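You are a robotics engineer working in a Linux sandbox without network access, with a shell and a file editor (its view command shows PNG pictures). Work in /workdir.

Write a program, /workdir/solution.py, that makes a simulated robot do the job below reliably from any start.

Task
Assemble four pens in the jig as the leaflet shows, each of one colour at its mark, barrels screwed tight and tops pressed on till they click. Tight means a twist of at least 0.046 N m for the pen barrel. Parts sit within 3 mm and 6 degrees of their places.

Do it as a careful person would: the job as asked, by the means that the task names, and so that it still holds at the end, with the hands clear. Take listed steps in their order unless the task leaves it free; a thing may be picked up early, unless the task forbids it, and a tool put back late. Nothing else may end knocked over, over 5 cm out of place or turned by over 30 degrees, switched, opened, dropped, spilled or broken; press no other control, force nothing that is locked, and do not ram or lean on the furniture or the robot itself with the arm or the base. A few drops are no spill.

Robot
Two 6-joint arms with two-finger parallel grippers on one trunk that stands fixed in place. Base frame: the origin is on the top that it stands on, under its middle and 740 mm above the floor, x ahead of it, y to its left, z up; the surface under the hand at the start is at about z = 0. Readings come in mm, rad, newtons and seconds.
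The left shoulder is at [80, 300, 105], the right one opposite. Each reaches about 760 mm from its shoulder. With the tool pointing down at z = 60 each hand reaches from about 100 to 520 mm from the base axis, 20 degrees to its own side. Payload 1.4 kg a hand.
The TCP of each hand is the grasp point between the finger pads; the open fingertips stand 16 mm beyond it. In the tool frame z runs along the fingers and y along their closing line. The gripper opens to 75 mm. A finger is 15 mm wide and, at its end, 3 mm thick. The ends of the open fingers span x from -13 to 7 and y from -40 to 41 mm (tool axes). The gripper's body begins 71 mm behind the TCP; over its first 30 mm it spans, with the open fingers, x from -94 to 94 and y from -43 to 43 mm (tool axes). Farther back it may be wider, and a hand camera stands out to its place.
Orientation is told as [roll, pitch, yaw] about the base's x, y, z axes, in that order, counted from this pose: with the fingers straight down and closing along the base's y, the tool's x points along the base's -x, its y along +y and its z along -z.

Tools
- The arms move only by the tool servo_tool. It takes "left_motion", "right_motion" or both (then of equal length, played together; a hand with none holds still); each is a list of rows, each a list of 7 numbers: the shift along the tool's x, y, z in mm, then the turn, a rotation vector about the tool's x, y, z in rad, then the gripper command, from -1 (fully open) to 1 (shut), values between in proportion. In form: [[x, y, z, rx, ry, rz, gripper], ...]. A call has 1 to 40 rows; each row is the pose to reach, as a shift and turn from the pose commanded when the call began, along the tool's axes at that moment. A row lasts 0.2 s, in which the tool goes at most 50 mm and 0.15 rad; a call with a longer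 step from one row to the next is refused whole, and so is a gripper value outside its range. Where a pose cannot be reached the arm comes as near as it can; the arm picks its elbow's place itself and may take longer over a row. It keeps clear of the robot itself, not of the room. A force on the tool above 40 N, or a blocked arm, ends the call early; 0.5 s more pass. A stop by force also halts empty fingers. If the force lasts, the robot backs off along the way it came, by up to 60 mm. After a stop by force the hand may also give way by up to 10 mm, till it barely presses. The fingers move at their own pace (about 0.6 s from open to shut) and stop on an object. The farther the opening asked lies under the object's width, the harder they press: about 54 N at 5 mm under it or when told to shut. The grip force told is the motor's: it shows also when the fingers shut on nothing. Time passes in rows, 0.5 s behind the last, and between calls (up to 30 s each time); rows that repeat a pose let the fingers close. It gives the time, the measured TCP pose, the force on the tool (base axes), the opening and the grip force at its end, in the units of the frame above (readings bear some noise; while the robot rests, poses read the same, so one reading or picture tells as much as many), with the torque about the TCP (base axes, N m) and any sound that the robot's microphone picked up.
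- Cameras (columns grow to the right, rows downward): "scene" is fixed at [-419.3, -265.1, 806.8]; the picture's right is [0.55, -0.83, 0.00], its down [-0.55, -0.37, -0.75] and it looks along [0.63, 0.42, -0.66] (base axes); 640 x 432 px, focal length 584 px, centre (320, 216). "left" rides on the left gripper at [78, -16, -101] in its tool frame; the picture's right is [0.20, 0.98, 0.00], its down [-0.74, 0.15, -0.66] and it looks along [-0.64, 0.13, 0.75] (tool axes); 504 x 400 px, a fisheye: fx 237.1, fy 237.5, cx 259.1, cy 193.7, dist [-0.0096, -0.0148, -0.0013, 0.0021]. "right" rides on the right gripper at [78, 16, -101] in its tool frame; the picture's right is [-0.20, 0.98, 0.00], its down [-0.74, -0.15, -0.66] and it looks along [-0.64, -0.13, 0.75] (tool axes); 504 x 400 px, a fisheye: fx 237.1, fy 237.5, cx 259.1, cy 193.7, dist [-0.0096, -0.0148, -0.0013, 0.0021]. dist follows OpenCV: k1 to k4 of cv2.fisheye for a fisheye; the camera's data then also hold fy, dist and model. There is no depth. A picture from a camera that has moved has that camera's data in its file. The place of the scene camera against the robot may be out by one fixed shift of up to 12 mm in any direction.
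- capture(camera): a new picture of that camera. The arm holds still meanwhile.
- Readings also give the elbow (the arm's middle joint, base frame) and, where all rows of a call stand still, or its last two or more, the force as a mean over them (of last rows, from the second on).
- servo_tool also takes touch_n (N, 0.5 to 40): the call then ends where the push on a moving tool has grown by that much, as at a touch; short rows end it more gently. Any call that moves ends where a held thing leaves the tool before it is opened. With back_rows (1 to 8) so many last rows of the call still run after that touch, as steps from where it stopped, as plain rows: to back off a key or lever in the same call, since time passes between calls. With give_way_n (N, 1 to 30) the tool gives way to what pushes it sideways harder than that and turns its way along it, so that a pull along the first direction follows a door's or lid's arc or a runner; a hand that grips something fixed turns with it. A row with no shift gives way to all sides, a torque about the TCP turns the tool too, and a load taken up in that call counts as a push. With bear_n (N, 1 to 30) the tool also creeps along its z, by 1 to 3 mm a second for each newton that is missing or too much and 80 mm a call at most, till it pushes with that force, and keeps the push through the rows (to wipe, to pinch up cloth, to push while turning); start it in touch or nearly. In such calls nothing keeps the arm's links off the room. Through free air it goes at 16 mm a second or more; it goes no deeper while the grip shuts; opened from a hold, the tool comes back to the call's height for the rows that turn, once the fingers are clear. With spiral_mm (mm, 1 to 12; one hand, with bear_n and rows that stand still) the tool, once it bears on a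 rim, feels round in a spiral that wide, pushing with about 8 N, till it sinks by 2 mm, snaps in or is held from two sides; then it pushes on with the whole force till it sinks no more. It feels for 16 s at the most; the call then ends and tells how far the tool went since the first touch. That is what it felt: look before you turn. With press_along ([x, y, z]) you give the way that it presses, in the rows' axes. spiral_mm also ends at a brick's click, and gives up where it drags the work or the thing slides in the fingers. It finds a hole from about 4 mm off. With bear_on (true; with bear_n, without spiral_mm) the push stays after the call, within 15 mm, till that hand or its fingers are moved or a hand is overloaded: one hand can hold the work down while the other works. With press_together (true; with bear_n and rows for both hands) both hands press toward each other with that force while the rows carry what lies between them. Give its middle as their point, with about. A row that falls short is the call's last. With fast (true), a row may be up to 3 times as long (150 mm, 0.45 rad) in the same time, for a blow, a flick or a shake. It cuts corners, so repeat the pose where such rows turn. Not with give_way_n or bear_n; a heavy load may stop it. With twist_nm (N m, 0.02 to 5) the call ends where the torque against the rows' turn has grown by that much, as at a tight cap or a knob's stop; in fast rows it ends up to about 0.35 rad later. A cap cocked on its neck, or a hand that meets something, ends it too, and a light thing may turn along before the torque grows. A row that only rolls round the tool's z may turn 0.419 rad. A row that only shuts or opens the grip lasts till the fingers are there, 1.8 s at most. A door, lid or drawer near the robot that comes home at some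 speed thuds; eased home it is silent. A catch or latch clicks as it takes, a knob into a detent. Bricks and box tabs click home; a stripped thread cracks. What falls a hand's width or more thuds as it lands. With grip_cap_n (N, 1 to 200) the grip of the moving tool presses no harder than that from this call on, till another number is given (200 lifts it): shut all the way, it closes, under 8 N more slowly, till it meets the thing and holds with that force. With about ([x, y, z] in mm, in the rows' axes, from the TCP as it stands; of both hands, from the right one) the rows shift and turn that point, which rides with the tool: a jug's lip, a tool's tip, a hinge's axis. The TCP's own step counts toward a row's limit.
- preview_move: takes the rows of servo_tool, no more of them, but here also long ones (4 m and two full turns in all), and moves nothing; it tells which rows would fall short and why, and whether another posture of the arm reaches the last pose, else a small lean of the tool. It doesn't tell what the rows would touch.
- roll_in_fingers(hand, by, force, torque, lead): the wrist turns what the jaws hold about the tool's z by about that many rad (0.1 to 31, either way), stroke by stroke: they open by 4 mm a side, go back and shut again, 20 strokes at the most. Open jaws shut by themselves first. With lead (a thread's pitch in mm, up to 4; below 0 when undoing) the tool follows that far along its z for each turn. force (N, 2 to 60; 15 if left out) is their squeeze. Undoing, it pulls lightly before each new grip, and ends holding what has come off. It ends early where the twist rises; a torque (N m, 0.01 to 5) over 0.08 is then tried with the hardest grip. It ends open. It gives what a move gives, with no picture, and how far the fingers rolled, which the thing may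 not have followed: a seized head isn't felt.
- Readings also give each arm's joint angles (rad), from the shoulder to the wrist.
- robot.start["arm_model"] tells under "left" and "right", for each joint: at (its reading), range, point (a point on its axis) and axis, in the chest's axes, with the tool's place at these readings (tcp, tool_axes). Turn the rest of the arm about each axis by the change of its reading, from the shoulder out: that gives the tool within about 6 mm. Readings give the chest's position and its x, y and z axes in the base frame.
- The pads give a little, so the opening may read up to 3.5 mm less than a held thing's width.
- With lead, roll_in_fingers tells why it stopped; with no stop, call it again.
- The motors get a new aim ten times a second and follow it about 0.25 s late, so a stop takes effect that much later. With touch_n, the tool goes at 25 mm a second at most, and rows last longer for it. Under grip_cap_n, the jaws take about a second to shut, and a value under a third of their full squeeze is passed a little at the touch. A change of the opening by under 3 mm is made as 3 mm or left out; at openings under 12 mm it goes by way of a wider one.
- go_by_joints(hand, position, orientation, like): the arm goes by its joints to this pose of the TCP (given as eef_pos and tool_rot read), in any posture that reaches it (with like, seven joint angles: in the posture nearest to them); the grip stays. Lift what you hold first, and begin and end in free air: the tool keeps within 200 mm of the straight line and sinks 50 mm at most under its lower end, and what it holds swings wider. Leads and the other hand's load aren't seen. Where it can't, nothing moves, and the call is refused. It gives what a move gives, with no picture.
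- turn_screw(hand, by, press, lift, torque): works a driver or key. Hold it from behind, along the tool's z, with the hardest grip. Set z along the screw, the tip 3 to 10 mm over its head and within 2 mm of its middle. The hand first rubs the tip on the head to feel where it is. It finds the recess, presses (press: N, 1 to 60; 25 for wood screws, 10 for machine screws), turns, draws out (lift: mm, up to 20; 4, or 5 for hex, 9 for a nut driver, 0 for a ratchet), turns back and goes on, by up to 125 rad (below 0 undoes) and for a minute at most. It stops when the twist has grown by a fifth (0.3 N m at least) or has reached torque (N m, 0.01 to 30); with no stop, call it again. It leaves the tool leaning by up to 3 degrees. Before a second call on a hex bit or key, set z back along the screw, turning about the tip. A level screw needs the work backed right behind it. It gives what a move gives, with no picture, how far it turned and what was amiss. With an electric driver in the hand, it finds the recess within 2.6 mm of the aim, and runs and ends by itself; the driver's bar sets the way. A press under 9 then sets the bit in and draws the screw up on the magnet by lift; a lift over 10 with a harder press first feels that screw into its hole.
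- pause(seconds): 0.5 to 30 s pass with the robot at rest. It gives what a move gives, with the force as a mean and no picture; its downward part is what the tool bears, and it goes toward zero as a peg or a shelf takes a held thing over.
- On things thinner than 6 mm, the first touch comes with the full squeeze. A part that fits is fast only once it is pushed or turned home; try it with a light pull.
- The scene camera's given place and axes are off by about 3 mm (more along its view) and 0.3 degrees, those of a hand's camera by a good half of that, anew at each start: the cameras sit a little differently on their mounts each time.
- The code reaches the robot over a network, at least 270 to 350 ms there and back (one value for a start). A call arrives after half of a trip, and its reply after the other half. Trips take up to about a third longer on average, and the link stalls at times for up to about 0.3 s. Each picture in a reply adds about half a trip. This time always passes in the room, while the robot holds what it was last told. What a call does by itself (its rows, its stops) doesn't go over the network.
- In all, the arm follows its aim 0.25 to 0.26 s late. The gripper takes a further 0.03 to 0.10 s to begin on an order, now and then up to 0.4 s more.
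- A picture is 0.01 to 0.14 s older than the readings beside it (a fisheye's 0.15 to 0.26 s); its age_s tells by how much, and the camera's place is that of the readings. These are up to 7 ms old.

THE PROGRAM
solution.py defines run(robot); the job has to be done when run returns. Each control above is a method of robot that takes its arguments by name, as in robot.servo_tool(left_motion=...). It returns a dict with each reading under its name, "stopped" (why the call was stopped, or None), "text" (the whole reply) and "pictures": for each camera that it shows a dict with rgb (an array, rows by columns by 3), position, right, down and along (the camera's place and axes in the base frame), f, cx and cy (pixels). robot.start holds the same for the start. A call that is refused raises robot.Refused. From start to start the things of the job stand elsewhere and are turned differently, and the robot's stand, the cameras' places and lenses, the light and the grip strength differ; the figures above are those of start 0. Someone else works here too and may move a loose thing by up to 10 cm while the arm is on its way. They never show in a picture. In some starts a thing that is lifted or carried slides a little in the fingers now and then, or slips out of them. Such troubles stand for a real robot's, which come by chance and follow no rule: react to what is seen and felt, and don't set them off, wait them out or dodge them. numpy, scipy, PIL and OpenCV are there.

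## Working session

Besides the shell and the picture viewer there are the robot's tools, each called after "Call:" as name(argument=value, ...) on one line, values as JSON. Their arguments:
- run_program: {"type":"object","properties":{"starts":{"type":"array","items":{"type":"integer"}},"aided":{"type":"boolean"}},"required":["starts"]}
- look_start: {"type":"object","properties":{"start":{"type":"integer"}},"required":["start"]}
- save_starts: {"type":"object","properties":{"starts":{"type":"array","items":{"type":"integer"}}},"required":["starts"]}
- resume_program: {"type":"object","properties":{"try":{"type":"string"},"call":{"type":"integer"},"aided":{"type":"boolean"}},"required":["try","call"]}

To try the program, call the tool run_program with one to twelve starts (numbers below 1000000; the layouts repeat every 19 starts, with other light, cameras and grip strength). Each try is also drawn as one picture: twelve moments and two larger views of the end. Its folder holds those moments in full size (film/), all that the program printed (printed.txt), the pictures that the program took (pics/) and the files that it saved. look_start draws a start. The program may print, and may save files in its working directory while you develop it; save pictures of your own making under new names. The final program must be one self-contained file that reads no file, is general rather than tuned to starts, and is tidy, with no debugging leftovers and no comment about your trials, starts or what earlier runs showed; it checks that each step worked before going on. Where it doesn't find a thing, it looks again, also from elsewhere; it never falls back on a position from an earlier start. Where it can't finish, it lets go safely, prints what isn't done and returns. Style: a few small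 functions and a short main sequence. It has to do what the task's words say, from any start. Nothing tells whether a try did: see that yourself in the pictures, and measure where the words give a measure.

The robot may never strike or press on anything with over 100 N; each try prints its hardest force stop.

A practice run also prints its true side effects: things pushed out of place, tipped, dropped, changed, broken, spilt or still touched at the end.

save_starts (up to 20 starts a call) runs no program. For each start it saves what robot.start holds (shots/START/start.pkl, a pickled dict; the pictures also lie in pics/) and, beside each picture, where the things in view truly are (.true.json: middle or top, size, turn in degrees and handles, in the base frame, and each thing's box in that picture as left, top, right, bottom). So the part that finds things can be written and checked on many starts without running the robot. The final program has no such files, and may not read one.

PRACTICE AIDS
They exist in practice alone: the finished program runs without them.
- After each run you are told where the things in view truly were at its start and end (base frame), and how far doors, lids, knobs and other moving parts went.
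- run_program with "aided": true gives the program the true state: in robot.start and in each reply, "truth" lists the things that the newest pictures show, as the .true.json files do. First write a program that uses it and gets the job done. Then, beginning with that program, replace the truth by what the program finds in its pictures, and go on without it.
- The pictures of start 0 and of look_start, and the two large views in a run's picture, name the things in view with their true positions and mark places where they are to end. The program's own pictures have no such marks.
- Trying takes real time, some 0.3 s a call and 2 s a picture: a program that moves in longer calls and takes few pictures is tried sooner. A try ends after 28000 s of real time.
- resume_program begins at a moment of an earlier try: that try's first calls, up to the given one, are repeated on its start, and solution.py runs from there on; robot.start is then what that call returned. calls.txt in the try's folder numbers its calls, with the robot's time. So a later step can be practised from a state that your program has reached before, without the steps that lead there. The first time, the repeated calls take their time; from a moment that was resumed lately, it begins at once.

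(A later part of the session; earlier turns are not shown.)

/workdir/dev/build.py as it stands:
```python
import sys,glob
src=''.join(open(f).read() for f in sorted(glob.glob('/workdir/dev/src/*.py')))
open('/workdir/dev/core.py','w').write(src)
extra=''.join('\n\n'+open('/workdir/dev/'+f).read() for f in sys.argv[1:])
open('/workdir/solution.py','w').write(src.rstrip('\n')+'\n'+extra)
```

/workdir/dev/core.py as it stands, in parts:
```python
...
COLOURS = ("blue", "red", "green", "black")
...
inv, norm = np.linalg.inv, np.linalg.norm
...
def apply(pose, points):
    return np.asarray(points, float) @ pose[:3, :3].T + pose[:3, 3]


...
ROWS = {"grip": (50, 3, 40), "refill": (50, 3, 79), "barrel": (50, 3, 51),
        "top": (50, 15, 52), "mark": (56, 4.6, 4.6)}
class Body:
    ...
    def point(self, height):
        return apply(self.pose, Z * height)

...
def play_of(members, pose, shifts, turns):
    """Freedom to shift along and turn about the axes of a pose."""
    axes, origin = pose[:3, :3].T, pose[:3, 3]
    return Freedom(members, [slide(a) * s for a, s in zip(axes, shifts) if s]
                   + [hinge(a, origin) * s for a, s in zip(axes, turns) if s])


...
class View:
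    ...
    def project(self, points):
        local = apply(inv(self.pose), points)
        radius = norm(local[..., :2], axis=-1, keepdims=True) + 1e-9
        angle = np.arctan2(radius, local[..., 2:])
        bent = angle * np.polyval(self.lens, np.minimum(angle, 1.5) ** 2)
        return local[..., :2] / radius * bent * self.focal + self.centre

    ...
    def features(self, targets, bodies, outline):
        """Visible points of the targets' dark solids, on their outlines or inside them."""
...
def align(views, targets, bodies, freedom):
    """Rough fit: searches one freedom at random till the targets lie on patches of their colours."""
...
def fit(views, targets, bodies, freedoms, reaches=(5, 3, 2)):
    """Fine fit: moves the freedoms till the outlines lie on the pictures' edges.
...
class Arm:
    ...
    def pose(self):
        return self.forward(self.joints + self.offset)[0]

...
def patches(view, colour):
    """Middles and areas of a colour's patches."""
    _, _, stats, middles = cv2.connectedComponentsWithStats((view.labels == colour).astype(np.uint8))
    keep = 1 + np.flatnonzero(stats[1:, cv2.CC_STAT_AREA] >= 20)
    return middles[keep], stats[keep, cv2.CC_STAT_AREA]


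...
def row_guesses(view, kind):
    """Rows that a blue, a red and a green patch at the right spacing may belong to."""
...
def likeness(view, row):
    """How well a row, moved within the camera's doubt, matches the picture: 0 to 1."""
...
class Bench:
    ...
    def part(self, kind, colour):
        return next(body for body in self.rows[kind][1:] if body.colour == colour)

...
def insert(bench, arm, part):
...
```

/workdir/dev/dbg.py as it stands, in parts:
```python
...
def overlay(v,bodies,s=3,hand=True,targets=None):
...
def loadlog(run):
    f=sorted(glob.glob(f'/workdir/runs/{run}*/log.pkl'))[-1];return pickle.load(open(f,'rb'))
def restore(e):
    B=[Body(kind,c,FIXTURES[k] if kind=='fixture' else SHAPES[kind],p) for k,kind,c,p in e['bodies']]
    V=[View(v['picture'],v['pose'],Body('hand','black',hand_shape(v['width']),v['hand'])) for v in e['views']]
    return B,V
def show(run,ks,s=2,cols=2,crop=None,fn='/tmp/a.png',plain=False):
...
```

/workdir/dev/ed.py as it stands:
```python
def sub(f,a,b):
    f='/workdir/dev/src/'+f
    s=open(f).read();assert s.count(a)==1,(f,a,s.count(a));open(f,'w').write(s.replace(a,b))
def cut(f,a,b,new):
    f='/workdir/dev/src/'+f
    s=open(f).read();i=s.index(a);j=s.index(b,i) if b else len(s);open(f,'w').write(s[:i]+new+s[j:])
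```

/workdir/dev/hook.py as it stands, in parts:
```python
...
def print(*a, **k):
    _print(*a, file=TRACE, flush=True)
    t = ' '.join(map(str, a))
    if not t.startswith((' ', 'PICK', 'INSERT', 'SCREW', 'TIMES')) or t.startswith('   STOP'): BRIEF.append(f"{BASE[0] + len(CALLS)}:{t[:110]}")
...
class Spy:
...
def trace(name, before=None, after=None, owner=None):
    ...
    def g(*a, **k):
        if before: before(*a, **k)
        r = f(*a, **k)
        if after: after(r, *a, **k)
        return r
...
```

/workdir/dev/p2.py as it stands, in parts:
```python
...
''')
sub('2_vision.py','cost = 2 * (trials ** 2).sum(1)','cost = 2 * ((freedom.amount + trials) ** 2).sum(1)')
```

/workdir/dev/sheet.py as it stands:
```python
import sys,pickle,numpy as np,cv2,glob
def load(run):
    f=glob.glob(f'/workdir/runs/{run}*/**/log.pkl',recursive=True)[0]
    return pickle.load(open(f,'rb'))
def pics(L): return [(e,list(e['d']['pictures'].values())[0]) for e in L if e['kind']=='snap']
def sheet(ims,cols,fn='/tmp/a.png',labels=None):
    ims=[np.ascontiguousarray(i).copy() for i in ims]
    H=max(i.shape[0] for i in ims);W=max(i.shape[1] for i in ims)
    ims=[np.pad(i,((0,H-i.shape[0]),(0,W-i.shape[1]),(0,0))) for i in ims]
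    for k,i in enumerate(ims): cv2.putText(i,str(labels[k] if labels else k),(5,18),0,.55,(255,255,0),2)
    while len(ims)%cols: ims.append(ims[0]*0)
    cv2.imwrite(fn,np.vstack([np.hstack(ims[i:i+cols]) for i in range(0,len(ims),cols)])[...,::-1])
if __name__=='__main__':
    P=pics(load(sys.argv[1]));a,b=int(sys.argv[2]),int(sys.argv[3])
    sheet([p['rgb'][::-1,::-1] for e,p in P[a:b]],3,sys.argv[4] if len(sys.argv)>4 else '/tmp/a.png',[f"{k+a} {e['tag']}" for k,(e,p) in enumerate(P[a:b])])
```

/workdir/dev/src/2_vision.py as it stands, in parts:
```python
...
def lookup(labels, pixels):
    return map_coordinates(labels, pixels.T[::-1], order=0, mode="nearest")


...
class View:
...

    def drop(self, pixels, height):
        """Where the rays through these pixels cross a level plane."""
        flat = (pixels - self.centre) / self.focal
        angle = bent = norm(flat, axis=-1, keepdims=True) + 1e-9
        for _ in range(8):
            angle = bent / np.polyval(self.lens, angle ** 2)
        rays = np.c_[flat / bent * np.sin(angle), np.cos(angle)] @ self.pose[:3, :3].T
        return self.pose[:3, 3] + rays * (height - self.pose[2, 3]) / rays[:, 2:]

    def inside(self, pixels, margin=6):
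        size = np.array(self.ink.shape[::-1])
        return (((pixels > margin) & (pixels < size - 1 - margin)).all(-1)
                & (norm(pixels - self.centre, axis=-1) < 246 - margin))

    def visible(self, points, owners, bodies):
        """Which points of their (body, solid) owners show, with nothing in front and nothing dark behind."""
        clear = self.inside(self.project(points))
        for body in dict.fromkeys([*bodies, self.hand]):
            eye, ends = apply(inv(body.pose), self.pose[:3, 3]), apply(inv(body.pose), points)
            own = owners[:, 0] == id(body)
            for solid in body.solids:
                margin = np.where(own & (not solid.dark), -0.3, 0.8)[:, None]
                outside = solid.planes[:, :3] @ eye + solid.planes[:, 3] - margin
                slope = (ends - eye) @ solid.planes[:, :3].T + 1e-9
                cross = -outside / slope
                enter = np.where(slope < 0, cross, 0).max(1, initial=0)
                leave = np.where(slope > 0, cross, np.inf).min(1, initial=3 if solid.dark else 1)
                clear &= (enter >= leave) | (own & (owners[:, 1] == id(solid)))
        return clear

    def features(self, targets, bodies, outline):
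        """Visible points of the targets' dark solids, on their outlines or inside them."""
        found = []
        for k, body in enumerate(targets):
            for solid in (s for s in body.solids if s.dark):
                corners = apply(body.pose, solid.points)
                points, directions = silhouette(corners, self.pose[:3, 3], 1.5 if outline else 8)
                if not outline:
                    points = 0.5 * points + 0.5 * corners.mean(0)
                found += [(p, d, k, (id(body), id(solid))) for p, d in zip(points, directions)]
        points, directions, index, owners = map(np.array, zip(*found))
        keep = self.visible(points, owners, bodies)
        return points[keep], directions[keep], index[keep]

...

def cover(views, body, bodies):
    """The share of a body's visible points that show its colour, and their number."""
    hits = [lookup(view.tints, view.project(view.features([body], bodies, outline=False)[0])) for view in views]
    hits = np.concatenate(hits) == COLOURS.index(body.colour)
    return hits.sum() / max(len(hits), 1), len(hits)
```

```bash
cd /workdir && cat > /tmp/st.py <<'E'
import re,glob,sys,collections
S=collections.defaultdict(list)
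for f in sorted(glob.glob(f'runs/{sys.argv[1]}*/trace.txt')):
    cur=None
    for l in open(f):
        m=re.match(r'(PICK|INSERT|SCREW) (\w+) (\w+)',l)
        if m: cur=dict(looks=0,lowers=0,settles=0,f=f.split('/')[1][9:],c=m[2]);S[m[1],m[3]].append(cur)
        elif cur:
            if l.startswith('  look'):cur['looks']+=1
            if l.startswith('  lower'):cur['lowers']+=1
            if l.startswith('    settle'):cur['settles']+=1
for k,v in S.items():
    print(k,len(v),'looks',sorted(collections.Counter(x['looks'] for x in v).items()),'lowers',sorted(collections.Counter(x['lowers'] for x in v).items()))
E
python3 /tmp/st.py 015; head -30 runs/015_start13/trace.txt | cut -c1-200
```

```text
('PICK', 'grip') 48 looks [(1, 5), (2, 34), (3, 9)] lowers [(0, 48)]
('INSERT', 'grip') 38 looks [(3, 30), (4, 4), (5, 2), (10, 1), (12, 1)] lowers [(3, 34), (7, 1), (8, 1), (9, 1), (17, 1)]
('PICK', 'refill') 40 looks [(0, 6), (2, 32), (3, 2)] lowers [(0, 40)]
('INSERT', 'refill') 34 looks [(3, 20), (4, 14)] lowers [(3, 34)]
('PICK', 'barrel') 29 looks [(2, 21), (3, 7), (4, 1)] lowers [(0, 29)]
('INSERT', 'barrel') 44 looks [(4, 6), (5, 8), (6, 9), (7, 12), (8, 3), (9, 3), (10, 1), (11, 1), (12, 1)] lowers [(4, 9), (5, 4), (7, 7), (8, 3), (11, 1), (13, 1), (14, 1), (15, 17), (16, 1)]
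('SCREW', 'barrel') 22 looks [(1, 1), (2, 1), (3, 12), (4, 8)] lowers [(0, 22)]
('PICK', 'top') 15 looks [(2, 8), (3, 5), (4, 1), (5, 1)] lowers [(0, 15)]
('INSERT', 'top') 17 looks [(2, 7), (3, 2), (5, 4), (6, 1), (7, 3)] lowers [(1, 3), (2, 14)]
  barrel [ 276.33 -111.97] -0.1 ['black', 'red', 'green', 'blue'] 
  mark [197.55  68.36] -90.1 ['blue', 'red', 'green', 'black'] 
  refill [276.55 312.42] -0.2 ['green', 'blue', 'black', 'red'] 
  grip [ 277.63 -112.27] -0.1 ['black', 'red', 'green', 'blue'] [ 9.16 14.88 54.69 48.06]
  top [ 276.53 -182.16] -0.1 ['blue', 'green', 'red', 'black'] 
  left [26.95  6.42  3.08 19.55 63.51 39.02]
  right [ 22.1  -12.99  15.75  -0.62   9.16 -23.19]
  left [28.7   3.73  3.64 15.73 54.71 33.63]
  right [ 27.62 -20.72   9.88   7.63   8.34 -18.94]
  left [31.57 -5.23  6.74 14.09 39.47 39.57]
  right [ 29.39 -30.35  -2.91  17.91  15.61 -16.91]
 mount [-2.49 -3.83  0.87]
 mount [ 2.08  0.35 -0.7 ]
PICK blue grip call 14 robot None real 77
  plan [('right', 17, 48), ('left', 24, -11), ('right', 17, 108), ('right', 17, -11), ('left', 21, -71)]
  look 1 call 17 sup 16/356 miss [ 1.76  7.11 27.72] foot 3.0 lean [-0.01  0.01] off [  6. -22.  25.  -7.   3. -44.] TRUE ([355.0, 255.0, 33.0], -70.0, 0, [3.0, 63.0])
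    settle [ 0.02 -0.96 -1.91] [-1.34  4.66  1.54 -1.    2.38  0.91]
  look 2 call 19 sup 0/239 miss [-1.41  0.35 -2.15] foot 3.0 lean [-0.  0.] off [  4. -21.  26.  -9.   4. -47.] TRUE ([355.0, 255.0, 33.0], -70.0, 0, [3.0, 63.0])
blue grip: it is not where it was seen
  truth scene [('pen grip', [305.0, 255.0, 33.0], -90.0, 0), ('pen grip', [205.0, 255.0, 33.0], -80.0, 0), ('pen grip', [355.0, 255.0, 33.0], -70.0, 0), ('pen grip', [255.0, 255.0, 33.0], -60.0, 0)]
  truth left [('pen grip', [305.0, 255.0, 33.0], -90.0, 0), ('pen grip', [205.0, 255.0, 33.0], -80.0, 0), ('pen grip', [355.0, 255.0, 33.0], -70.0, 0), ('pen grip', [255.0, 255.0, 33.0], -60.0, 0)]
  truth right [('pen grip', [305.0, 255.0, 33.0], -90.0, 0), ('pen grip', [205.0, 255.0, 33.0], -80.0, 0), ('pen grip', [355.0, 255.0, 33.0], -70.0, 0), ('pen grip', [255.0, 255.0, 33.0], -60.0, 0)]
PICK blue grip call 22 robot None real 129
  plan [('right', 17, 48), ('left', 24, -11), ('right', 17, 108), ('right', 17, -11), ('left', 21, -71)]
  look 4 call 27 sup 0/87 miss [16.83 -6.15 28.74] foot 3.0 lean [-0.  0.] off [20.  7.  9. 11. 57. 26.] TRUE ([355.0, 255.0, 33.0], -70.0, 0, [3.0, 63.0])
blue grip: it is not where it was seen
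  truth scene [('pen grip', [305.0, 255.0, 33.0], -90.0, 0), ('pen grip', [205.0, 255.0, 33.0], -80.0, 0), ('pen grip', [355.0, 255.0, 33.0], -70.0, 0), ('pen grip', [255.0, 255.0, 33.0], -60.0, 0)]
  truth left [('pen grip', [305.0, 255.0, 33.0], -90.0, 0), ('pen grip', [205.0, 255.0, 33.0], -80.0, 0), ('pen grip', [355.0, 255.0, 33.0], -70.0, 0), ('pen grip', [255.0, 255.0, 33.0], -60.0, 0)]
  truth right [('pen grip', [305.0, 255.0, 33.0], -90.0, 0), ('pen grip', [205.0, 255.0, 33.0], -80.0, 0), ('pen grip', [355.0, 255.0, 33.0], -70.0, 0), ('pen grip', [255.0, 255.0, 33.0], -60.0, 0)]
PICK blue grip call 30 robot None real 160
```

```bash
cd /workdir/dev && python3 build.py && cat > /tmp/v.py <<'E'
import sys;sys.path.insert(0,'/workdir/dev')
from dbg import *
show('015_start13',[0],s=1,cols=3)
E
python3 /tmp/v.py; grep -h mount ../runs/01[56]*/trace.txt | paste - - 
```

```text
 mount [1.25 1.2  0.57]	 mount [ 1.1  -0.25 -1.42]
 mount [-0.73 -0.71  0.72]	 mount [1.76 2.09 0.43]
 mount [ 1.83 -2.22 -1.41]	 mount [ 1.    1.95 -0.64]
 mount [-2.49 -3.83  0.87]	 mount [ 2.08  0.35 -0.7 ]
 mount [-1.72 -0.88  1.87]	 mount [0.05 0.71 0.55]
 mount [1.76 0.28 0.3 ]	 mount [-0.74  0.78 -1.22]
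 mount [-1.59  0.84  0.43]	 mount [-0.06 -0.6  -0.74]
 mount [-1.42  0.23  0.49]	 mount [ 4.15  2.04 -2.41]
 mount [ 2.78  1.08 -0.93]	 mount [-1.14 -1.8  -0.91]
 mount [1.11 3.21 0.4 ]	 mount [ 2.31 -0.69 -4.46]
 mount [-0.45 -1.08  0.11]	 mount [ 4.91  2.12 -2.94]
 mount [1.25 1.17 0.56]	 mount [ 1.1  -0.24 -1.43]
 mount [ 1.81 -2.23 -1.42]	 mount [ 1.    1.96 -0.66]
 mount [-1.74 -0.88  1.83]	 mount [0.06 0.71 0.54]
 mount [-1.58  0.81  0.41]	 mount [-0.07 -0.58 -0.76]
 mount [ 2.78  1.05 -0.91]	 mount [-1.14 -1.76 -0.95]
```

View /tmp/a.png

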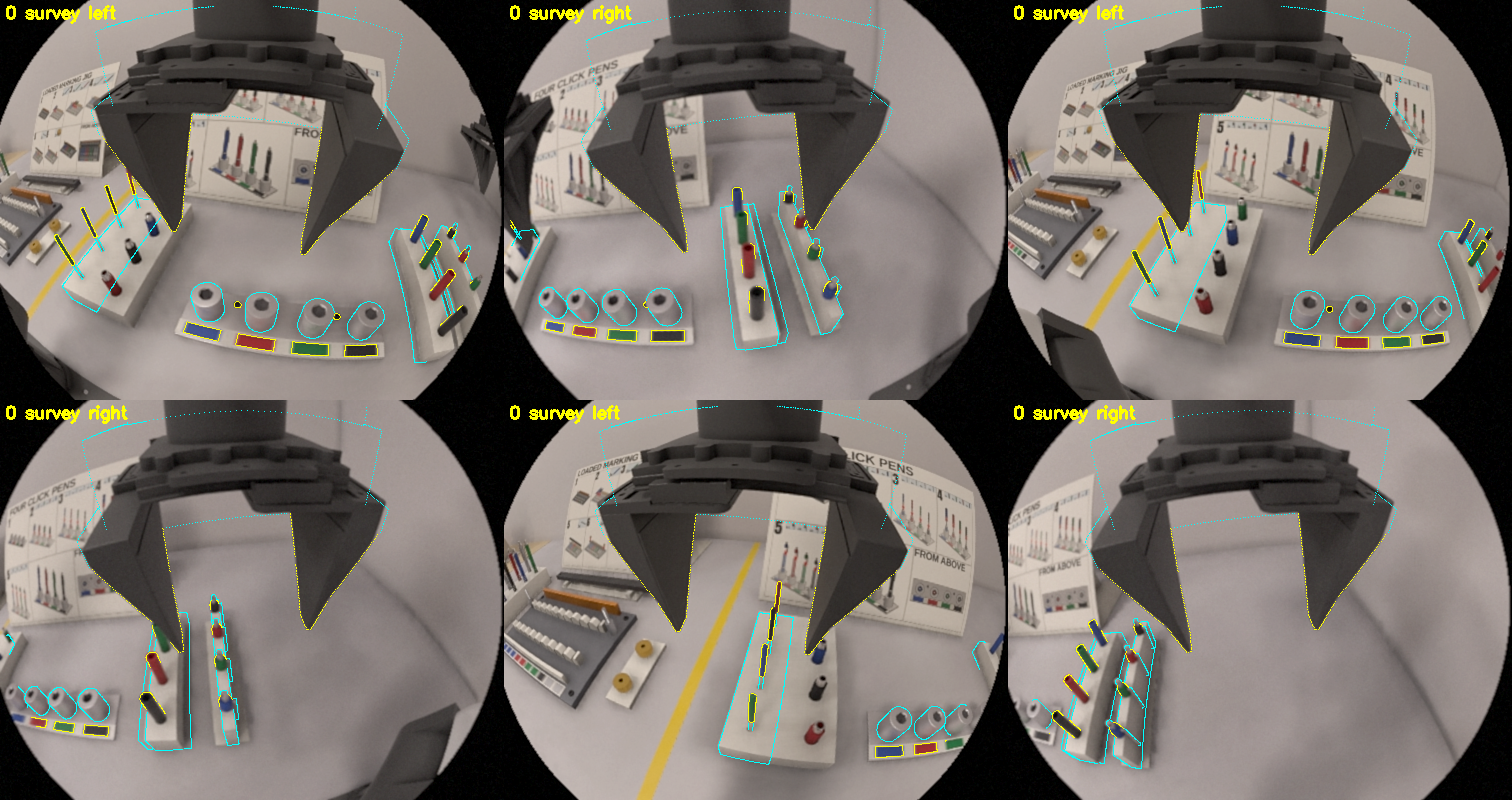

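```bash
cd /workdir/dev && cat > /tmp/sv.py <<'E'
import sys;sys.path.insert(0,'/workdir/dev')
from dbg import *
import core
for run in sys.argv[1:]:
    e=loadlog(run)['log'][0];B,V=restore(e)
    print(run,[(k,p[:2,3].round()) for k,kind,c,p in e['bodies'] if kind=='fixture'])
    for n,v in enumerate(V):
        out=[]
        for kind in ROWS:
            for row in row_guesses(v,kind):
                d=norm((row[0].pose-v.pose)[:2,3])
                if d<300:
                    s=likeness(v,row)
                    if s>0.15: out.append(f"{kind}{row[0].pose[:2,3].round().astype(int)}{''.join(b.colour[0] if b.colour!='black' else 'k' for b in row[1:])}:{s:.2f}")
        print('  ',n,' '.join(out))
E
python3 /tmp/sv.py 015_start13 015_start6 015_start3 015_start2
```

```text
015_start13 [('barrel', array([ 276., -112.])), ('mark', array([198.,  68.])), ('refill', array([277., 312.])), ('grip', array([ 278., -112.])), ('top', array([ 277., -182.]))]
   0 grip[ 294 -133]krgb:0.43 refill[277 313]gbkr:0.58 barrel[ 276 -112]krgb:0.88 mark[198  69]brgk:0.75
   1 grip[ 282 -185]bgrk:0.30 grip[ 296 -113]krgb:0.68 barrel[ 277 -112]krgb:0.77 top[177  32]kgrb:0.24 top[ 276 -182]bgrk:0.64 top[ 288 -113]krgb:0.42 mark[197  68]brgk:0.71 mark[ 327 -116]krgb:0.25
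   2 grip[276 253]rkbg:0.50 barrel[265 247]rkbg:0.29 top[176  94]kgrb:0.17 top[269 250]rkbg:0.48 mark[198  68]brgk:0.79 mark[198 126]kbrg:0.45 mark[310 263]gbkr:0.23
   3 grip[ 282 -183]bgrk:0.46 barrel[ 276 -182]bgrk:0.20 top[ 276 -183]bgrk:0.61
   4 refill[276 312]gbkr:0.72 barrel[302 312]gbkr:0.24 top[306 311]gbkr:0.42
   5 grip[ 283 -176]bgrk:0.22 grip[293 -93]krgb:0.60 barrel[ 277 -112]krgb:0.70 top[ 277 -182]bgrk:0.57 top[ 285 -102]krgb:0.38
015_start6 [('mark', array([254., 105.])), ('top', array([ 320., -149.])), ('refill', array([345., 346.])), ('grip', array([341., 286.])), ('barrel', array([323., -79.]))]
   0 mark[253 105]brgk:0.84
   1 grip[ 325 -150]bgrk:0.37 top[ 318 -150]bgrk:0.65
   2 mark[253 105]brgk:0.82
   3 
   4 grip[339 286]rkbg:0.48 refill[345 345]gbkr:0.66 barrel[320 287]rkbg:0.28 top[225 149]kgrb:0.19 top[389 351]gbkr:0.37 top[331 286]rkbg:0.46 mark[253 105]brgk:0.82 mark[256 161]kbrg:0.63 mark[382 283]rkbg:0.30
   5 grip[ 328 -141]bgrk:0.23 top[ 318 -151]bgrk:0.59
   6 grip[341 285]rkbg:0.49 refill[311 266]rkbg:0.16 barrel[331 280]rkbg:0.28 top[335 283]rkbg:0.47 mark[254 105]brgk:0.82 mark[256 161]kbrg:0.63
   7 grip[245  48]kgrb:0.24 top[ 319 -149]bgrk:0.62 top[239  39]kgrb:0.30
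   8 grip[ 323 -154]bgrk:0.42 grip[338 -93]krgb:0.49 grip[342 285]rkbg:0.59 barrel[323 -79]krgb:0.88 barrel[332 272]rkbg:0.25 top[ 319 -148]bgrk:0.81 top[329 -84]krgb:0.38 top[336 278]rkbg:0.57 mark[254 105]brgk:0.82
   9 grip[ 325 -151]bgrk:0.25 grip[339 -78]krgb:0.62 barrel[323 -78]krgb:0.71 top[ 320 -148]bgrk:0.65 top[333 -78]krgb:0.44 mark[359 -77]krgb:0.24
015_start3 [('mark', array([154.,  21.])), ('grip', array([228., 208.])), ('barrel', array([ 237., -157.])), ('top', array([ 238., -227.])), ('refill', array([227., 268.]))]
   0 grip[228 208]rkbg:0.60 barrel[151  43]brgk:0.25 barrel[220 200]rkbg:0.28 mark[154  21]brgk:0.83 mark[152  79]kbrg:0.44
   1 grip[153   4]brgk:0.37 grip[ 242 -231]bgrk:0.39 grip[ 250 -164]krgb:0.39 barrel[154  -5]brgk:0.36 barrel[ 237 -157]krgb:0.85 top[ 237 -226]bgrk:0.72 top[ 243 -160]krgb:0.38 mark[154  21]brgk:0.83
   2 grip[227 208]rkbg:0.61 refill[228 269]gbkr:0.48 barrel[151 101]kbrg:0.26 barrel[217 206]rkbg:0.31 top[255 287]gbkr:0.25 top[224 207]rkbg:0.50 mark[152  78]kbrg:0.51
   3 grip[ 243 -228]bgrk:0.39 grip[ 251 -153]krgb:0.59 barrel[ 237 -156]krgb:0.90 top[ 238 -226]bgrk:0.79 top[ 243 -155]krgb:0.40 mark[ 265 -150]bgrk:0.18
   4 grip[228 208]rkbg:0.57 barrel[220 215]rkbg:0.28 top[225 211]rkbg:0.52
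   5 grip[ 242 -225]bgrk:0.28 grip[ 248 -141]krgb:0.58 barrel[ 244 -147]krgb:0.54 top[ 238 -227]bgrk:0.72 top[ 241 -149]krgb:0.48
015_start2 [('mark', array([260., -31.])), ('grip', array([340., 154.])), ('refill', array([340., 214.])), ('barrel', array([ 337., -212.])), ('top', array([ 337., -282.]))]
   0 grip[341 154]rkbg:0.58 barrel[329 150]rkbg:0.26 top[332 152]rkbg:0.53 mark[259 -31]brgk:0.81 mark[260  25]kbrg:0.60 mark[380 166]rkbg:0.24
   1 mark[260 -31]brgk:0.79
   2 grip[338 154]rkbg:0.62 refill[341 214]gbkr:0.54 barrel[323 155]rkbg:0.29 top[225  14]kgrb:0.22 top[334 154]rkbg:0.46 top[386 218]gbkr:0.46 mark[260 -31]brgk:0.80 mark[382 150]rkbg:0.33
   3 grip[ 344 -285]bgrk:0.34 grip[ 363 -215]krgb:0.71 barrel[ 339 -212]krgb:0.67 top[ 334 -281]bgrk:0.72 top[ 352 -213]krgb:0.42 mark[260 -31]brgk:0.79 mark[260  26]kbrg:0.59
   4 grip[342 152]rkbg:0.60 barrel[327 162]rkbg:0.30 top[335 158]rkbg:0.56 top[213 549]kgrb:0.24
   5 grip[ 344 -282]bgrk:0.44 barrel[ 337 -282]bgrk:0.17 top[ 336 -282]bgrk:0.65 mark[ 390 -277]bgrk:0.26
   6 grip[255   8]kgrb:0.33 grip[341 154]rkbg:0.65 grip[341 153]rkbg:0.69 refill[344 214]gbkr:0.59 barrel[329 158]rkbg:0.32 barrel[331 157]rkbg:0.32 top[246  19]kgrb:0.21 top[335 155]rkbg:0.50 mark[260 -31]brgk:0.85
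   7 grip[ 342 -285]bgrk:0.28 grip[ 354 -212]krgb:0.69 barrel[ 338 -212]krgb:0.81 top[ 337 -281]bgrk:0.72 top[245 -72]kgrb:0.27 mark[260 -31]brgk:0.77 mark[ 383 -212]krgb:0.24
```

```bash
cd /workdir/dev && cat > /tmp/sv2.py <<'E'
import sys;sys.path.insert(0,'/workdir/dev')
from dbg import *
ims=[];lab=[]
for run,n,kind in (('015_start13',2,'grip'),('015_start6',4,'grip'),('015_start2',0,'grip'),('015_start13',1,'top'),('015_start13',4,'refill'),('015_start13',1,'barrel')):
    e=loadlog(run)['log'][0];B,V=restore(e);v=V[n]
    s,row=max(((likeness(v,r),r) for r in row_guesses(v,kind) if norm((r[0].pose-v.pose)[:2,3])<300),key=lambda g:g[0])
    fr=play_of(row,row[0].pose,(3,3,10),(.03,.05,.03));align([v],row[1:],row,fr);sup=fit([v],row[1:],row,[fr],(4,2))
    pts,_,idx=v.features(row[1:],row,True)
    out=[]
    for k,b in enumerate(row[1:]):
        px=v.project(pts[idx==k]).astype(np.float32);r=0
        if b.colour!='black':
            m,a=patches(v,COLOURS.index(b.colour));r=a[np.argmin(norm(m-px.mean(0),axis=1))]/cv2.contourArea(cv2.convexHull(px))
        out.append(f"{b.colour} {sup[b]/len(px):.2f} r{r:.2f}")
    print(run,kind,round(s,2),out)
    im=overlay(v,row,5);c=np.array([503,399])-v.project(row[0].point(45))
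    ims.append(cv2.getRectSubPix(np.ascontiguousarray(im),(500,750),tuple(map(float,c*5+(0,60)))));lab.append(kind)
sheet(ims,3,'/tmp/a.png',lab)
E
python3 /tmp/sv2.py
```

```text
015_start13 grip 0.5 ['red 0.85 r0.72', 'black 0.55 r0.00', 'blue 0.73 r0.69', 'green 0.58 r0.62']
015_start6 grip 0.48 ['red 0.65 r0.68', 'black 0.63 r0.00', 'blue 0.71 r0.64', 'green 0.66 r0.62']
015_start2 grip 0.58 ['red 0.73 r0.77', 'black 0.84 r0.00', 'blue 0.80 r0.71', 'green 0.71 r0.55']
015_start13 top 0.64 ['blue 0.64 r0.99', 'green 0.52 r0.93', 'red 0.74 r1.23', 'black 0.77 r0.00']
015_start13 refill 0.72 ['green 0.88 r0.76', 'blue 0.90 r0.80', 'black 0.90 r0.00', 'red 0.90 r0.59']
015_start13 barrel 0.77 ['black 0.88 r0.00', 'red 0.90 r1.06', 'green 0.89 r1.11', 'blue 0.72 r0.70']
```

View /tmp/a.png

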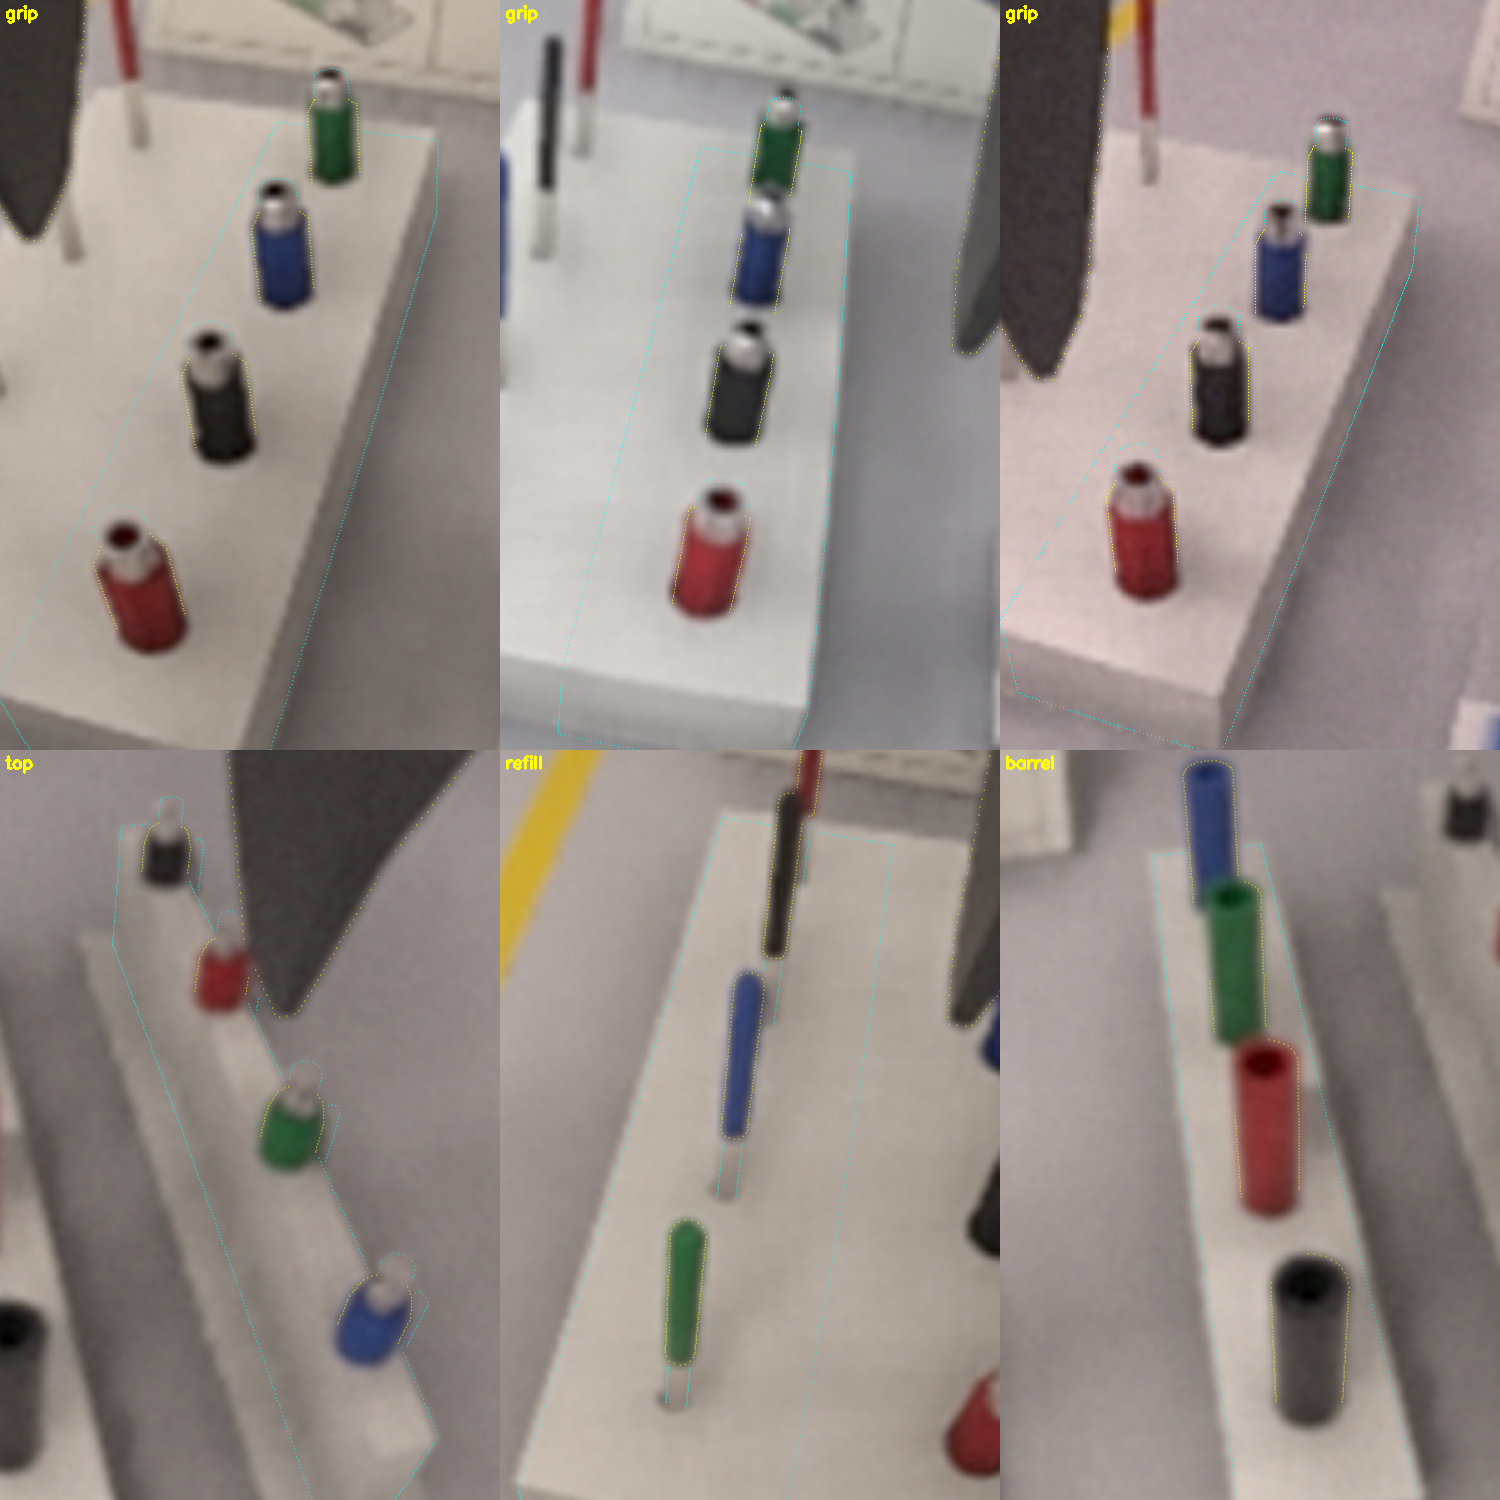

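```bash
cd /workdir/dev && cp -r src src_015 && cat > /tmp/e1.py <<'E'
import sys;sys.path.insert(0,'/workdir/dev')
from ed import *
cut('2_vision.py','    def drop(self','    def inside','''    def rays(self, pixels):
        flat = (pixels - self.centre) / self.focal
        angle = bent = norm(flat, axis=-1, keepdims=True) + 1e-9
        for _ in range(8):
            angle = bent / np.polyval(self.lens, angle ** 2)
        return np.c_[flat / bent * np.sin(angle), np.cos(angle)] @ self.pose[:3, :3].T

    def drop(self, pixels, height):
        """Where the rays through these pixels cross a level plane."""
        rays = self.rays(pixels)
        return self.pose[:3, 3] + rays * (height - self.pose[2, 3]) / rays[:, 2:]

''')
cut('2_vision.py','    def visible(self','    def features','''    def crossings(self, points, body, solid, margin=0):
        """Where the lines from the camera (0) to some points (1) enter and leave a solid."""
        eye, ends = apply(inv(body.pose), self.pose[:3, 3]), apply(inv(body.pose), points)
        slope = (ends - eye) @ solid.planes[:, :3].T + 1e-9
        cross = (margin - solid.planes[:, :3] @ eye - solid.planes[:, 3]) / slope
        return np.where(slope < 0, cross, 0).max(1, initial=0), np.where(slope > 0, cross, np.inf).min(1)

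    def visible(self, points, owners, bodies):
        """Which points of their (body, solid) owners show, with nothing in front and nothing dark behind."""
        clear = self.inside(self.project(points))
        for body in dict.fromkeys([*bodies, self.hand]):
            own = owners[:, 0] == id(body)
            for solid in body.solids:
                enter, leave = self.crossings(points, body, solid, np.where(own & (not solid.dark), -0.3, 0.8)[:, None])
                clear &= (enter >= np.minimum(leave, 3 if solid.dark else 1)) | (own & (owners[:, 1] == id(solid)))
        return clear

    def overlap(self, part, bodies):
        """How many pixels the model and the picture both give to a part, and how many either does."""
        corners = self.project(apply(part.pose, np.vstack([solid.points for solid in part.solids])))
        (left, top), (right, bottom) = np.clip([corners.min(0) - 6, corners.max(0) + 6], 0, 2 * self.centre).round()
        pixels = np.mgrid[left:right, top:bottom].reshape(2, -1).T
        pixels = pixels[self.inside(pixels)]
        points = self.pose[:3, 3] + self.rays(pixels)
        depth, shown = np.full(len(pixels), np.inf), np.zeros(len(pixels))
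        for body in dict.fromkeys([part, *bodies, self.hand]):
            for solid in body.solids:
                enter, leave = self.crossings(points, body, solid)
                nearer = enter < np.minimum(leave, depth)
                depth[nearer] = enter[nearer]
                shown[nearer] = solid.dark if body is part else -(solid.dark or body.kind == "hand")
        seen = (lookup(self.labels, pixels) == COLOURS.index(part.colour)) & (shown >= 0)
        return np.array([(seen & (shown > 0)).sum(), (seen | (shown > 0)).sum()])

''')
cut('2_vision.py','\n\ndef cover(',None,'\n')
E
python3 /tmp/e1.py; python3 build.py; cat > /tmp/sv3.py <<'E'
import sys;sys.path.insert(0,'/workdir/dev')
from dbg import *
import collections
R=collections.defaultdict(list)
def lik(v,row):
    fr=play_of(row,row[0].pose,(3,3,10),(.03,.05,.03));align([v],row[1:],row,fr);sup=fit([v],row[1:],row,[fr],(4,2))
    o=np.array([v.overlap(p,row) for p in row[1:]])
    return o[:,0]/np.maximum(o[:,1],1),o[:,1]
COL={'grip':'rkbg','refill':'gbkr','barrel':'krgb','top':'bgrk','mark':'brgk'}
for run in sys.argv[1:]:
    e=loadlog(run)['log'][0];B,V=restore(e)
    for n,v in enumerate(V):
        for kind in ROWS:
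            for row in row_guesses(v,kind):
                if norm((row[0].pose-v.pose)[:2,3])<300:
                    s,n_=lik(v,row);c=''.join(b.colour[0] if b.colour!='black' else 'k' for b in row[1:])
                    if s.mean()>.3:R[kind,c==COL[kind]].append((round(s.mean(),2),round(s.min(),2),int(n_.min()),c))
for k in sorted(R): print(k,len(R[k]),' '.join(f"{a}/{b}/{n}"+('' if k[1] else c) for a,b,n,c in sorted(R[k],reverse=True)[:40 if k[1] else 12]))
E
time python3 /tmp/sv3.py 015_start13 015_start6 015_start3 015_start2 015_start4 015_start7 015_start12
```

```text
('barrel', False) 52 0.66/0.0/200rgbk 0.65/0.0/275rgbk 0.65/0.0/209rgbk 0.65/0.0/64rgbk 0.64/0.0/202rgbk 0.63/0.58/291brgk 0.63/0.57/331brgk 0.63/0.0/238rgbk 0.61/0.0/219rgbk 0.59/0.0/250rgbk 0.59/0.0/158rgbk 0.58/0.0/175rgbk
('barrel', True) 19 0.88/0.84/220 0.87/0.82/276 0.84/0.81/265 0.83/0.76/344 0.82/0.77/220 0.8/0.67/246 0.79/0.72/323 0.77/0.71/266 0.77/0.66/169 0.76/0.64/170 0.74/0.69/245 0.73/0.67/208 0.72/0.62/169 0.7/0.68/225 0.7/0.42/323 0.68/0.54/118 0.53/0.51/368 0.43/0.0/0 0.4/0.39/294
('grip', False) 106 0.55/0.47/131krgb 0.55/0.45/135krgb 0.54/0.39/152kgrb 0.53/0.46/193kgrb 0.53/0.46/192krgb 0.52/0.41/215krgb 0.51/0.49/260krgb 0.5/0.49/233krgb 0.5/0.4/215krgb 0.49/0.46/197krgb 0.49/0.45/275krgb 0.49/0.41/203krgb
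('grip', True) 21 0.76/0.75/170 0.74/0.73/172 0.74/0.71/133 0.72/0.68/109 0.71/0.66/128 0.69/0.66/153 0.69/0.62/129 0.69/0.61/185 0.69/0.59/48 0.66/0.59/179 0.66/0.57/182 0.66/0.55/159 0.65/0.56/109 0.65/0.54/145 0.65/0.52/130 0.65/0.52/120 0.65/0.49/134 0.63/0.62/119 0.62/0.5/115 0.61/0.45/64 0.58/0.49/124
('mark', False) 87 0.7/0.61/91rkbg 0.7/0.0/273kbrg 0.69/0.58/96rkbg 0.69/0.01/161kbrg 0.69/0.0/185kbrg 0.68/0.06/330kbrg 0.68/0.0/234kbrg 0.68/0.0/218kbrg 0.68/0.0/150kbrg 0.67/0.57/98rkbg 0.67/0.04/179kbrg 0.67/0.02/117kbrg
('mark', True) 33 0.91/0.82/235 0.9/0.85/170 0.89/0.75/140 0.88/0.77/166 0.88/0.76/211 0.87/0.81/352 0.87/0.79/286 0.87/0.75/209 0.86/0.81/224 0.86/0.78/97 0.86/0.78/95 0.86/0.76/196 0.86/0.75/242 0.86/0.69/108 0.85/0.74/231 0.85/0.71/265 0.84/0.77/298 0.84/0.75/193 0.83/0.78/239 0.83/0.71/127 0.83/0.67/145 0.82/0.71/120 0.82/0.71/48 0.82/0.67/173 0.78/0.71/147 0.78/0.69/149 0.76/0.64/154 0.73/0.65/101 0.68/0.0/0 0.55/0.0/4 0.51/0.0/0 0.5/0.0/0 0.44/0.0/0
('refill', False) 44 0.51/0.45/173krgb 0.49/0.45/136krgb 0.47/0.45/154krgb 0.47/0.43/242krgb 0.47/0.37/165krgb 0.47/0.36/137krgb 0.46/0.4/246krgb 0.46/0.32/120krgb 0.44/0.34/229krgb 0.44/0.26/168krgb 0.44/0.22/166krgb 0.43/0.28/207krgb
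('refill', True) 11 0.72/0.56/124 0.65/0.59/88 0.64/0.59/78 0.64/0.57/89 0.62/0.56/36 0.58/0.49/98 0.58/0.43/95 0.53/0.43/144 0.46/0.4/119 0.45/0.37/78 0.42/0.0/0
('top', False) 79 0.66/0.59/91rkbg 0.64/0.0/111kbgr 0.62/0.0/101kbgr 0.61/0.0/112kbgr 0.6/0.52/129rkbg 0.6/0.52/98rkbg 0.6/0.0/128kbgr 0.6/0.0/0kbgr 0.59/0.55/118rkbg 0.59/0.0/0kbgr 0.58/0.0/42kbgr 0.58/0.0/0kbgr
('top', True) 21 0.83/0.77/116 0.82/0.81/94 0.82/0.79/112 0.8/0.78/122 0.78/0.74/83 0.77/0.53/112 0.75/0.74/117 0.74/0.72/95 0.74/0.69/86 0.73/0.71/82 0.72/0.66/96 0.71/0.68/106 0.7/0.62/93 0.68/0.64/87 0.68/0.58/135 0.67/0.62/75 0.67/0.6/75 0.66/0.55/82 0.62/0.0/0 0.57/0.0/2 0.56/0.47/66
real	0m50.663s
user	1m37.154s
sys	0m0.399s
```

```bash
cd /workdir/dev && cat > /tmp/sv4.py <<'E'
import sys;sys.path.insert(0,'/workdir/dev')
from dbg import *
import collections
R=collections.defaultdict(list)
def lik(v,row):
    fr=play_of(row,row[0].pose,(3,3,10),(.03,.05,.03));align([v],row[1:],row,fr);sup=fit([v],row[1:],row,[fr],(4,2))
    o=np.array([v.overlap(p,row) for p in row[1:]])
    _,_,idx=v.features(row[1:],row,True)
    return o[:,0]/np.maximum(o[:,1],1),np.array([sup[b]/max((idx==k).sum(),15) for k,b in enumerate(row[1:])])
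COL={'grip':'rkbg','refill':'gbkr','barrel':'krgb','top':'bgrk','mark':'brgk'}
for run in sys.argv[1:]:
    e=loadlog(run)['log'][0];B,V=restore(e)
    out=[]
    for kind in ROWS:
        o=np.array([sum(v.overlap(p,B) for v in V) for p in B if p.kind==kind]);out.append(f"{kind} {o[:,0]/o[:,1]}")
    print(run,*out)
    for n,v in enumerate(V):
        for kind in ROWS:
            for row in row_guesses(v,kind):
                if norm((row[0].pose-v.pose)[:2,3])<300:
                    i,s=lik(v,row);c=''.join(b.colour[0] if b.colour!='black' else 'k' for b in row[1:])
                    p=i*s
                    if p.min()>.08:R[kind,c==COL[kind]].append((round(p.mean(),2),c))
for k in sorted(R): print(k,len(R[k]),' '.join(f"{a}"+('' if k[1] else c) for a,c in sorted(R[k],reverse=True)[:40 if k[1] else 12]))
E
time python3 /tmp/sv4.py 015_start13 015_start6 015_start3 015_start2 015_start4 015_start7 015_start12 015_start1 015_start5 015_start10
```

```text
015_start13 grip [0.44 0.37 0.29 0.24] refill [0.58 0.58 0.32 0.53] barrel [0.76 0.79 0.78 0.78] top [0.74 0.73 0.71 0.71] mark [0.89 0.84 0.88 0.68]
015_start6 grip [0.6  0.64 0.57 0.54] refill [0.49 0.42 0.35 0.36] barrel [0.76 0.77 0.76 0.76] top [0.79 0.75 0.73 0.73] mark [0.85 0.81 0.88 0.66]
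015_start3 grip [0.67 0.72 0.64 0.57] refill [0.57 0.6  0.55 0.37] barrel [0.74 0.81 0.83 0.82] top [0.79 0.82 0.81 0.78] mark [0.92 0.85 0.89 0.75]
015_start2 grip [0.67 0.68 0.58 0.56] refill [0.58 0.49 0.29 0.46] barrel [0.82 0.82 0.76 0.73] top [0.79 0.77 0.71 0.79] mark [0.89 0.83 0.88 0.73]
015_start4 grip [0.67 0.66 0.57 0.53] refill [0.66 0.47 0.13 0.39] barrel [0.87 0.77 0.73 0.72] top [0.77 0.71 0.67 0.75] mark [0.86 0.82 0.89 0.69]
015_start7 grip [0.66 0.71 0.56 0.56] refill [0.53 0.46 0.16 0.44] barrel [0.74 0.84 0.82 0.8 ] top [0.85 0.82 0.81 0.69] mark [0.89 0.86 0.93 0.72]
015_start12 grip [0.7  0.54 0.62 0.57] refill [0.64 0.58 0.15 0.37] barrel [0.8  0.81 0.76 0.71] top [0.79 0.7  0.66 0.75] mark [0.89 0.84 0.9  0.67]
015_start1 grip [0.44 0.37 0.29 0.24] refill [0.58 0.58 0.32 0.53] barrel [0.76 0.79 0.78 0.78] top [0.74 0.73 0.71 0.71] mark [0.89 0.84 0.88 0.68]
015_start5 grip [0.68 0.72 0.63 0.6 ] refill [0.64 0.61 0.39 0.51] barrel [0.82 0.83 0.81 0.75] top [0.83 0.81 0.77 0.78] mark [0.89 0.84 0.92 0.74]
015_start10 grip [0.6  0.7  0.62 0.53] refill [0.5  0.54 0.49 0.42] barrel [0.67 0.8  0.82 0.8 ] top [0.77 0.78 0.8  0.72] mark [0.88 0.84 0.87 0.72]
('barrel', False) 50 0.26brgk 0.25kgrb 0.24rkbg 0.23rkbg 0.22rkbg 0.22rkbg 0.22rkbg 0.22rkbg 0.22rkbg 0.22rkbg 0.22rkbg 0.21rkbg
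('barrel', True) 27 0.82 0.82 0.8 0.8 0.79 0.76 0.75 0.72 0.72 0.7 0.7 0.68 0.68 0.66 0.66 0.65 0.63 0.63 0.6 0.6 0.6 0.59 0.59 0.56 0.55 0.33 0.16
('grip', False) 56 0.49krgb 0.48krgb 0.47krgb 0.47krgb 0.46krgb 0.46krgb 0.41krgb 0.41krgb 0.41krgb 0.39krgb 0.38krgb 0.36krgb
('grip', True) 29 0.61 0.59 0.59 0.58 0.57 0.54 0.53 0.53 0.53 0.52 0.52 0.51 0.5 0.5 0.5 0.49 0.49 0.48 0.47 0.45 0.45 0.45 0.44 0.44 0.44 0.44 0.42 0.41 0.4
('mark', False) 22 0.3rkbg 0.29rkbg 0.28rkbg 0.27rkbg 0.26gbkr 0.25krgb 0.24rkbg 0.2bgrk 0.2bgrk 0.19krgb 0.19krgb 0.19gbkr
('mark', True) 41 0.85 0.84 0.81 0.81 0.8 0.8 0.8 0.79 0.79 0.79 0.79 0.78 0.78 0.78 0.77 0.77 0.77 0.77 0.77 0.76 0.76 0.76 0.76 0.75 0.75 0.74 0.74 0.74 0.74 0.74 0.71 0.71 0.71 0.71 0.7 0.69 0.66 0.64 0.64 0.63
('refill', False) 1 0.14krgb
('refill', True) 16 0.65 0.65 0.64 0.63 0.6 0.57 0.55 0.54 0.51 0.51 0.46 0.42 0.42 0.4 0.36 0.34
('top', False) 59 0.47rkbg 0.45rkbg 0.44rkbg 0.41rkbg 0.4rkbg 0.4krgb 0.39rkbg 0.39rkbg 0.38rkbg 0.37krgb 0.36rkbg 0.36rkbg
('top', True) 30 0.74 0.69 0.68 0.67 0.67 0.66 0.65 0.63 0.61 0.6 0.6 0.59 0.58 0.56 0.55 0.55 0.55 0.53 0.53 0.53 0.51 0.51 0.51 0.5 0.5 0.48 0.48 0.41 0.41 0.36
real	1m39.898s
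user	2m54.393s
sys	0m0.378s
```

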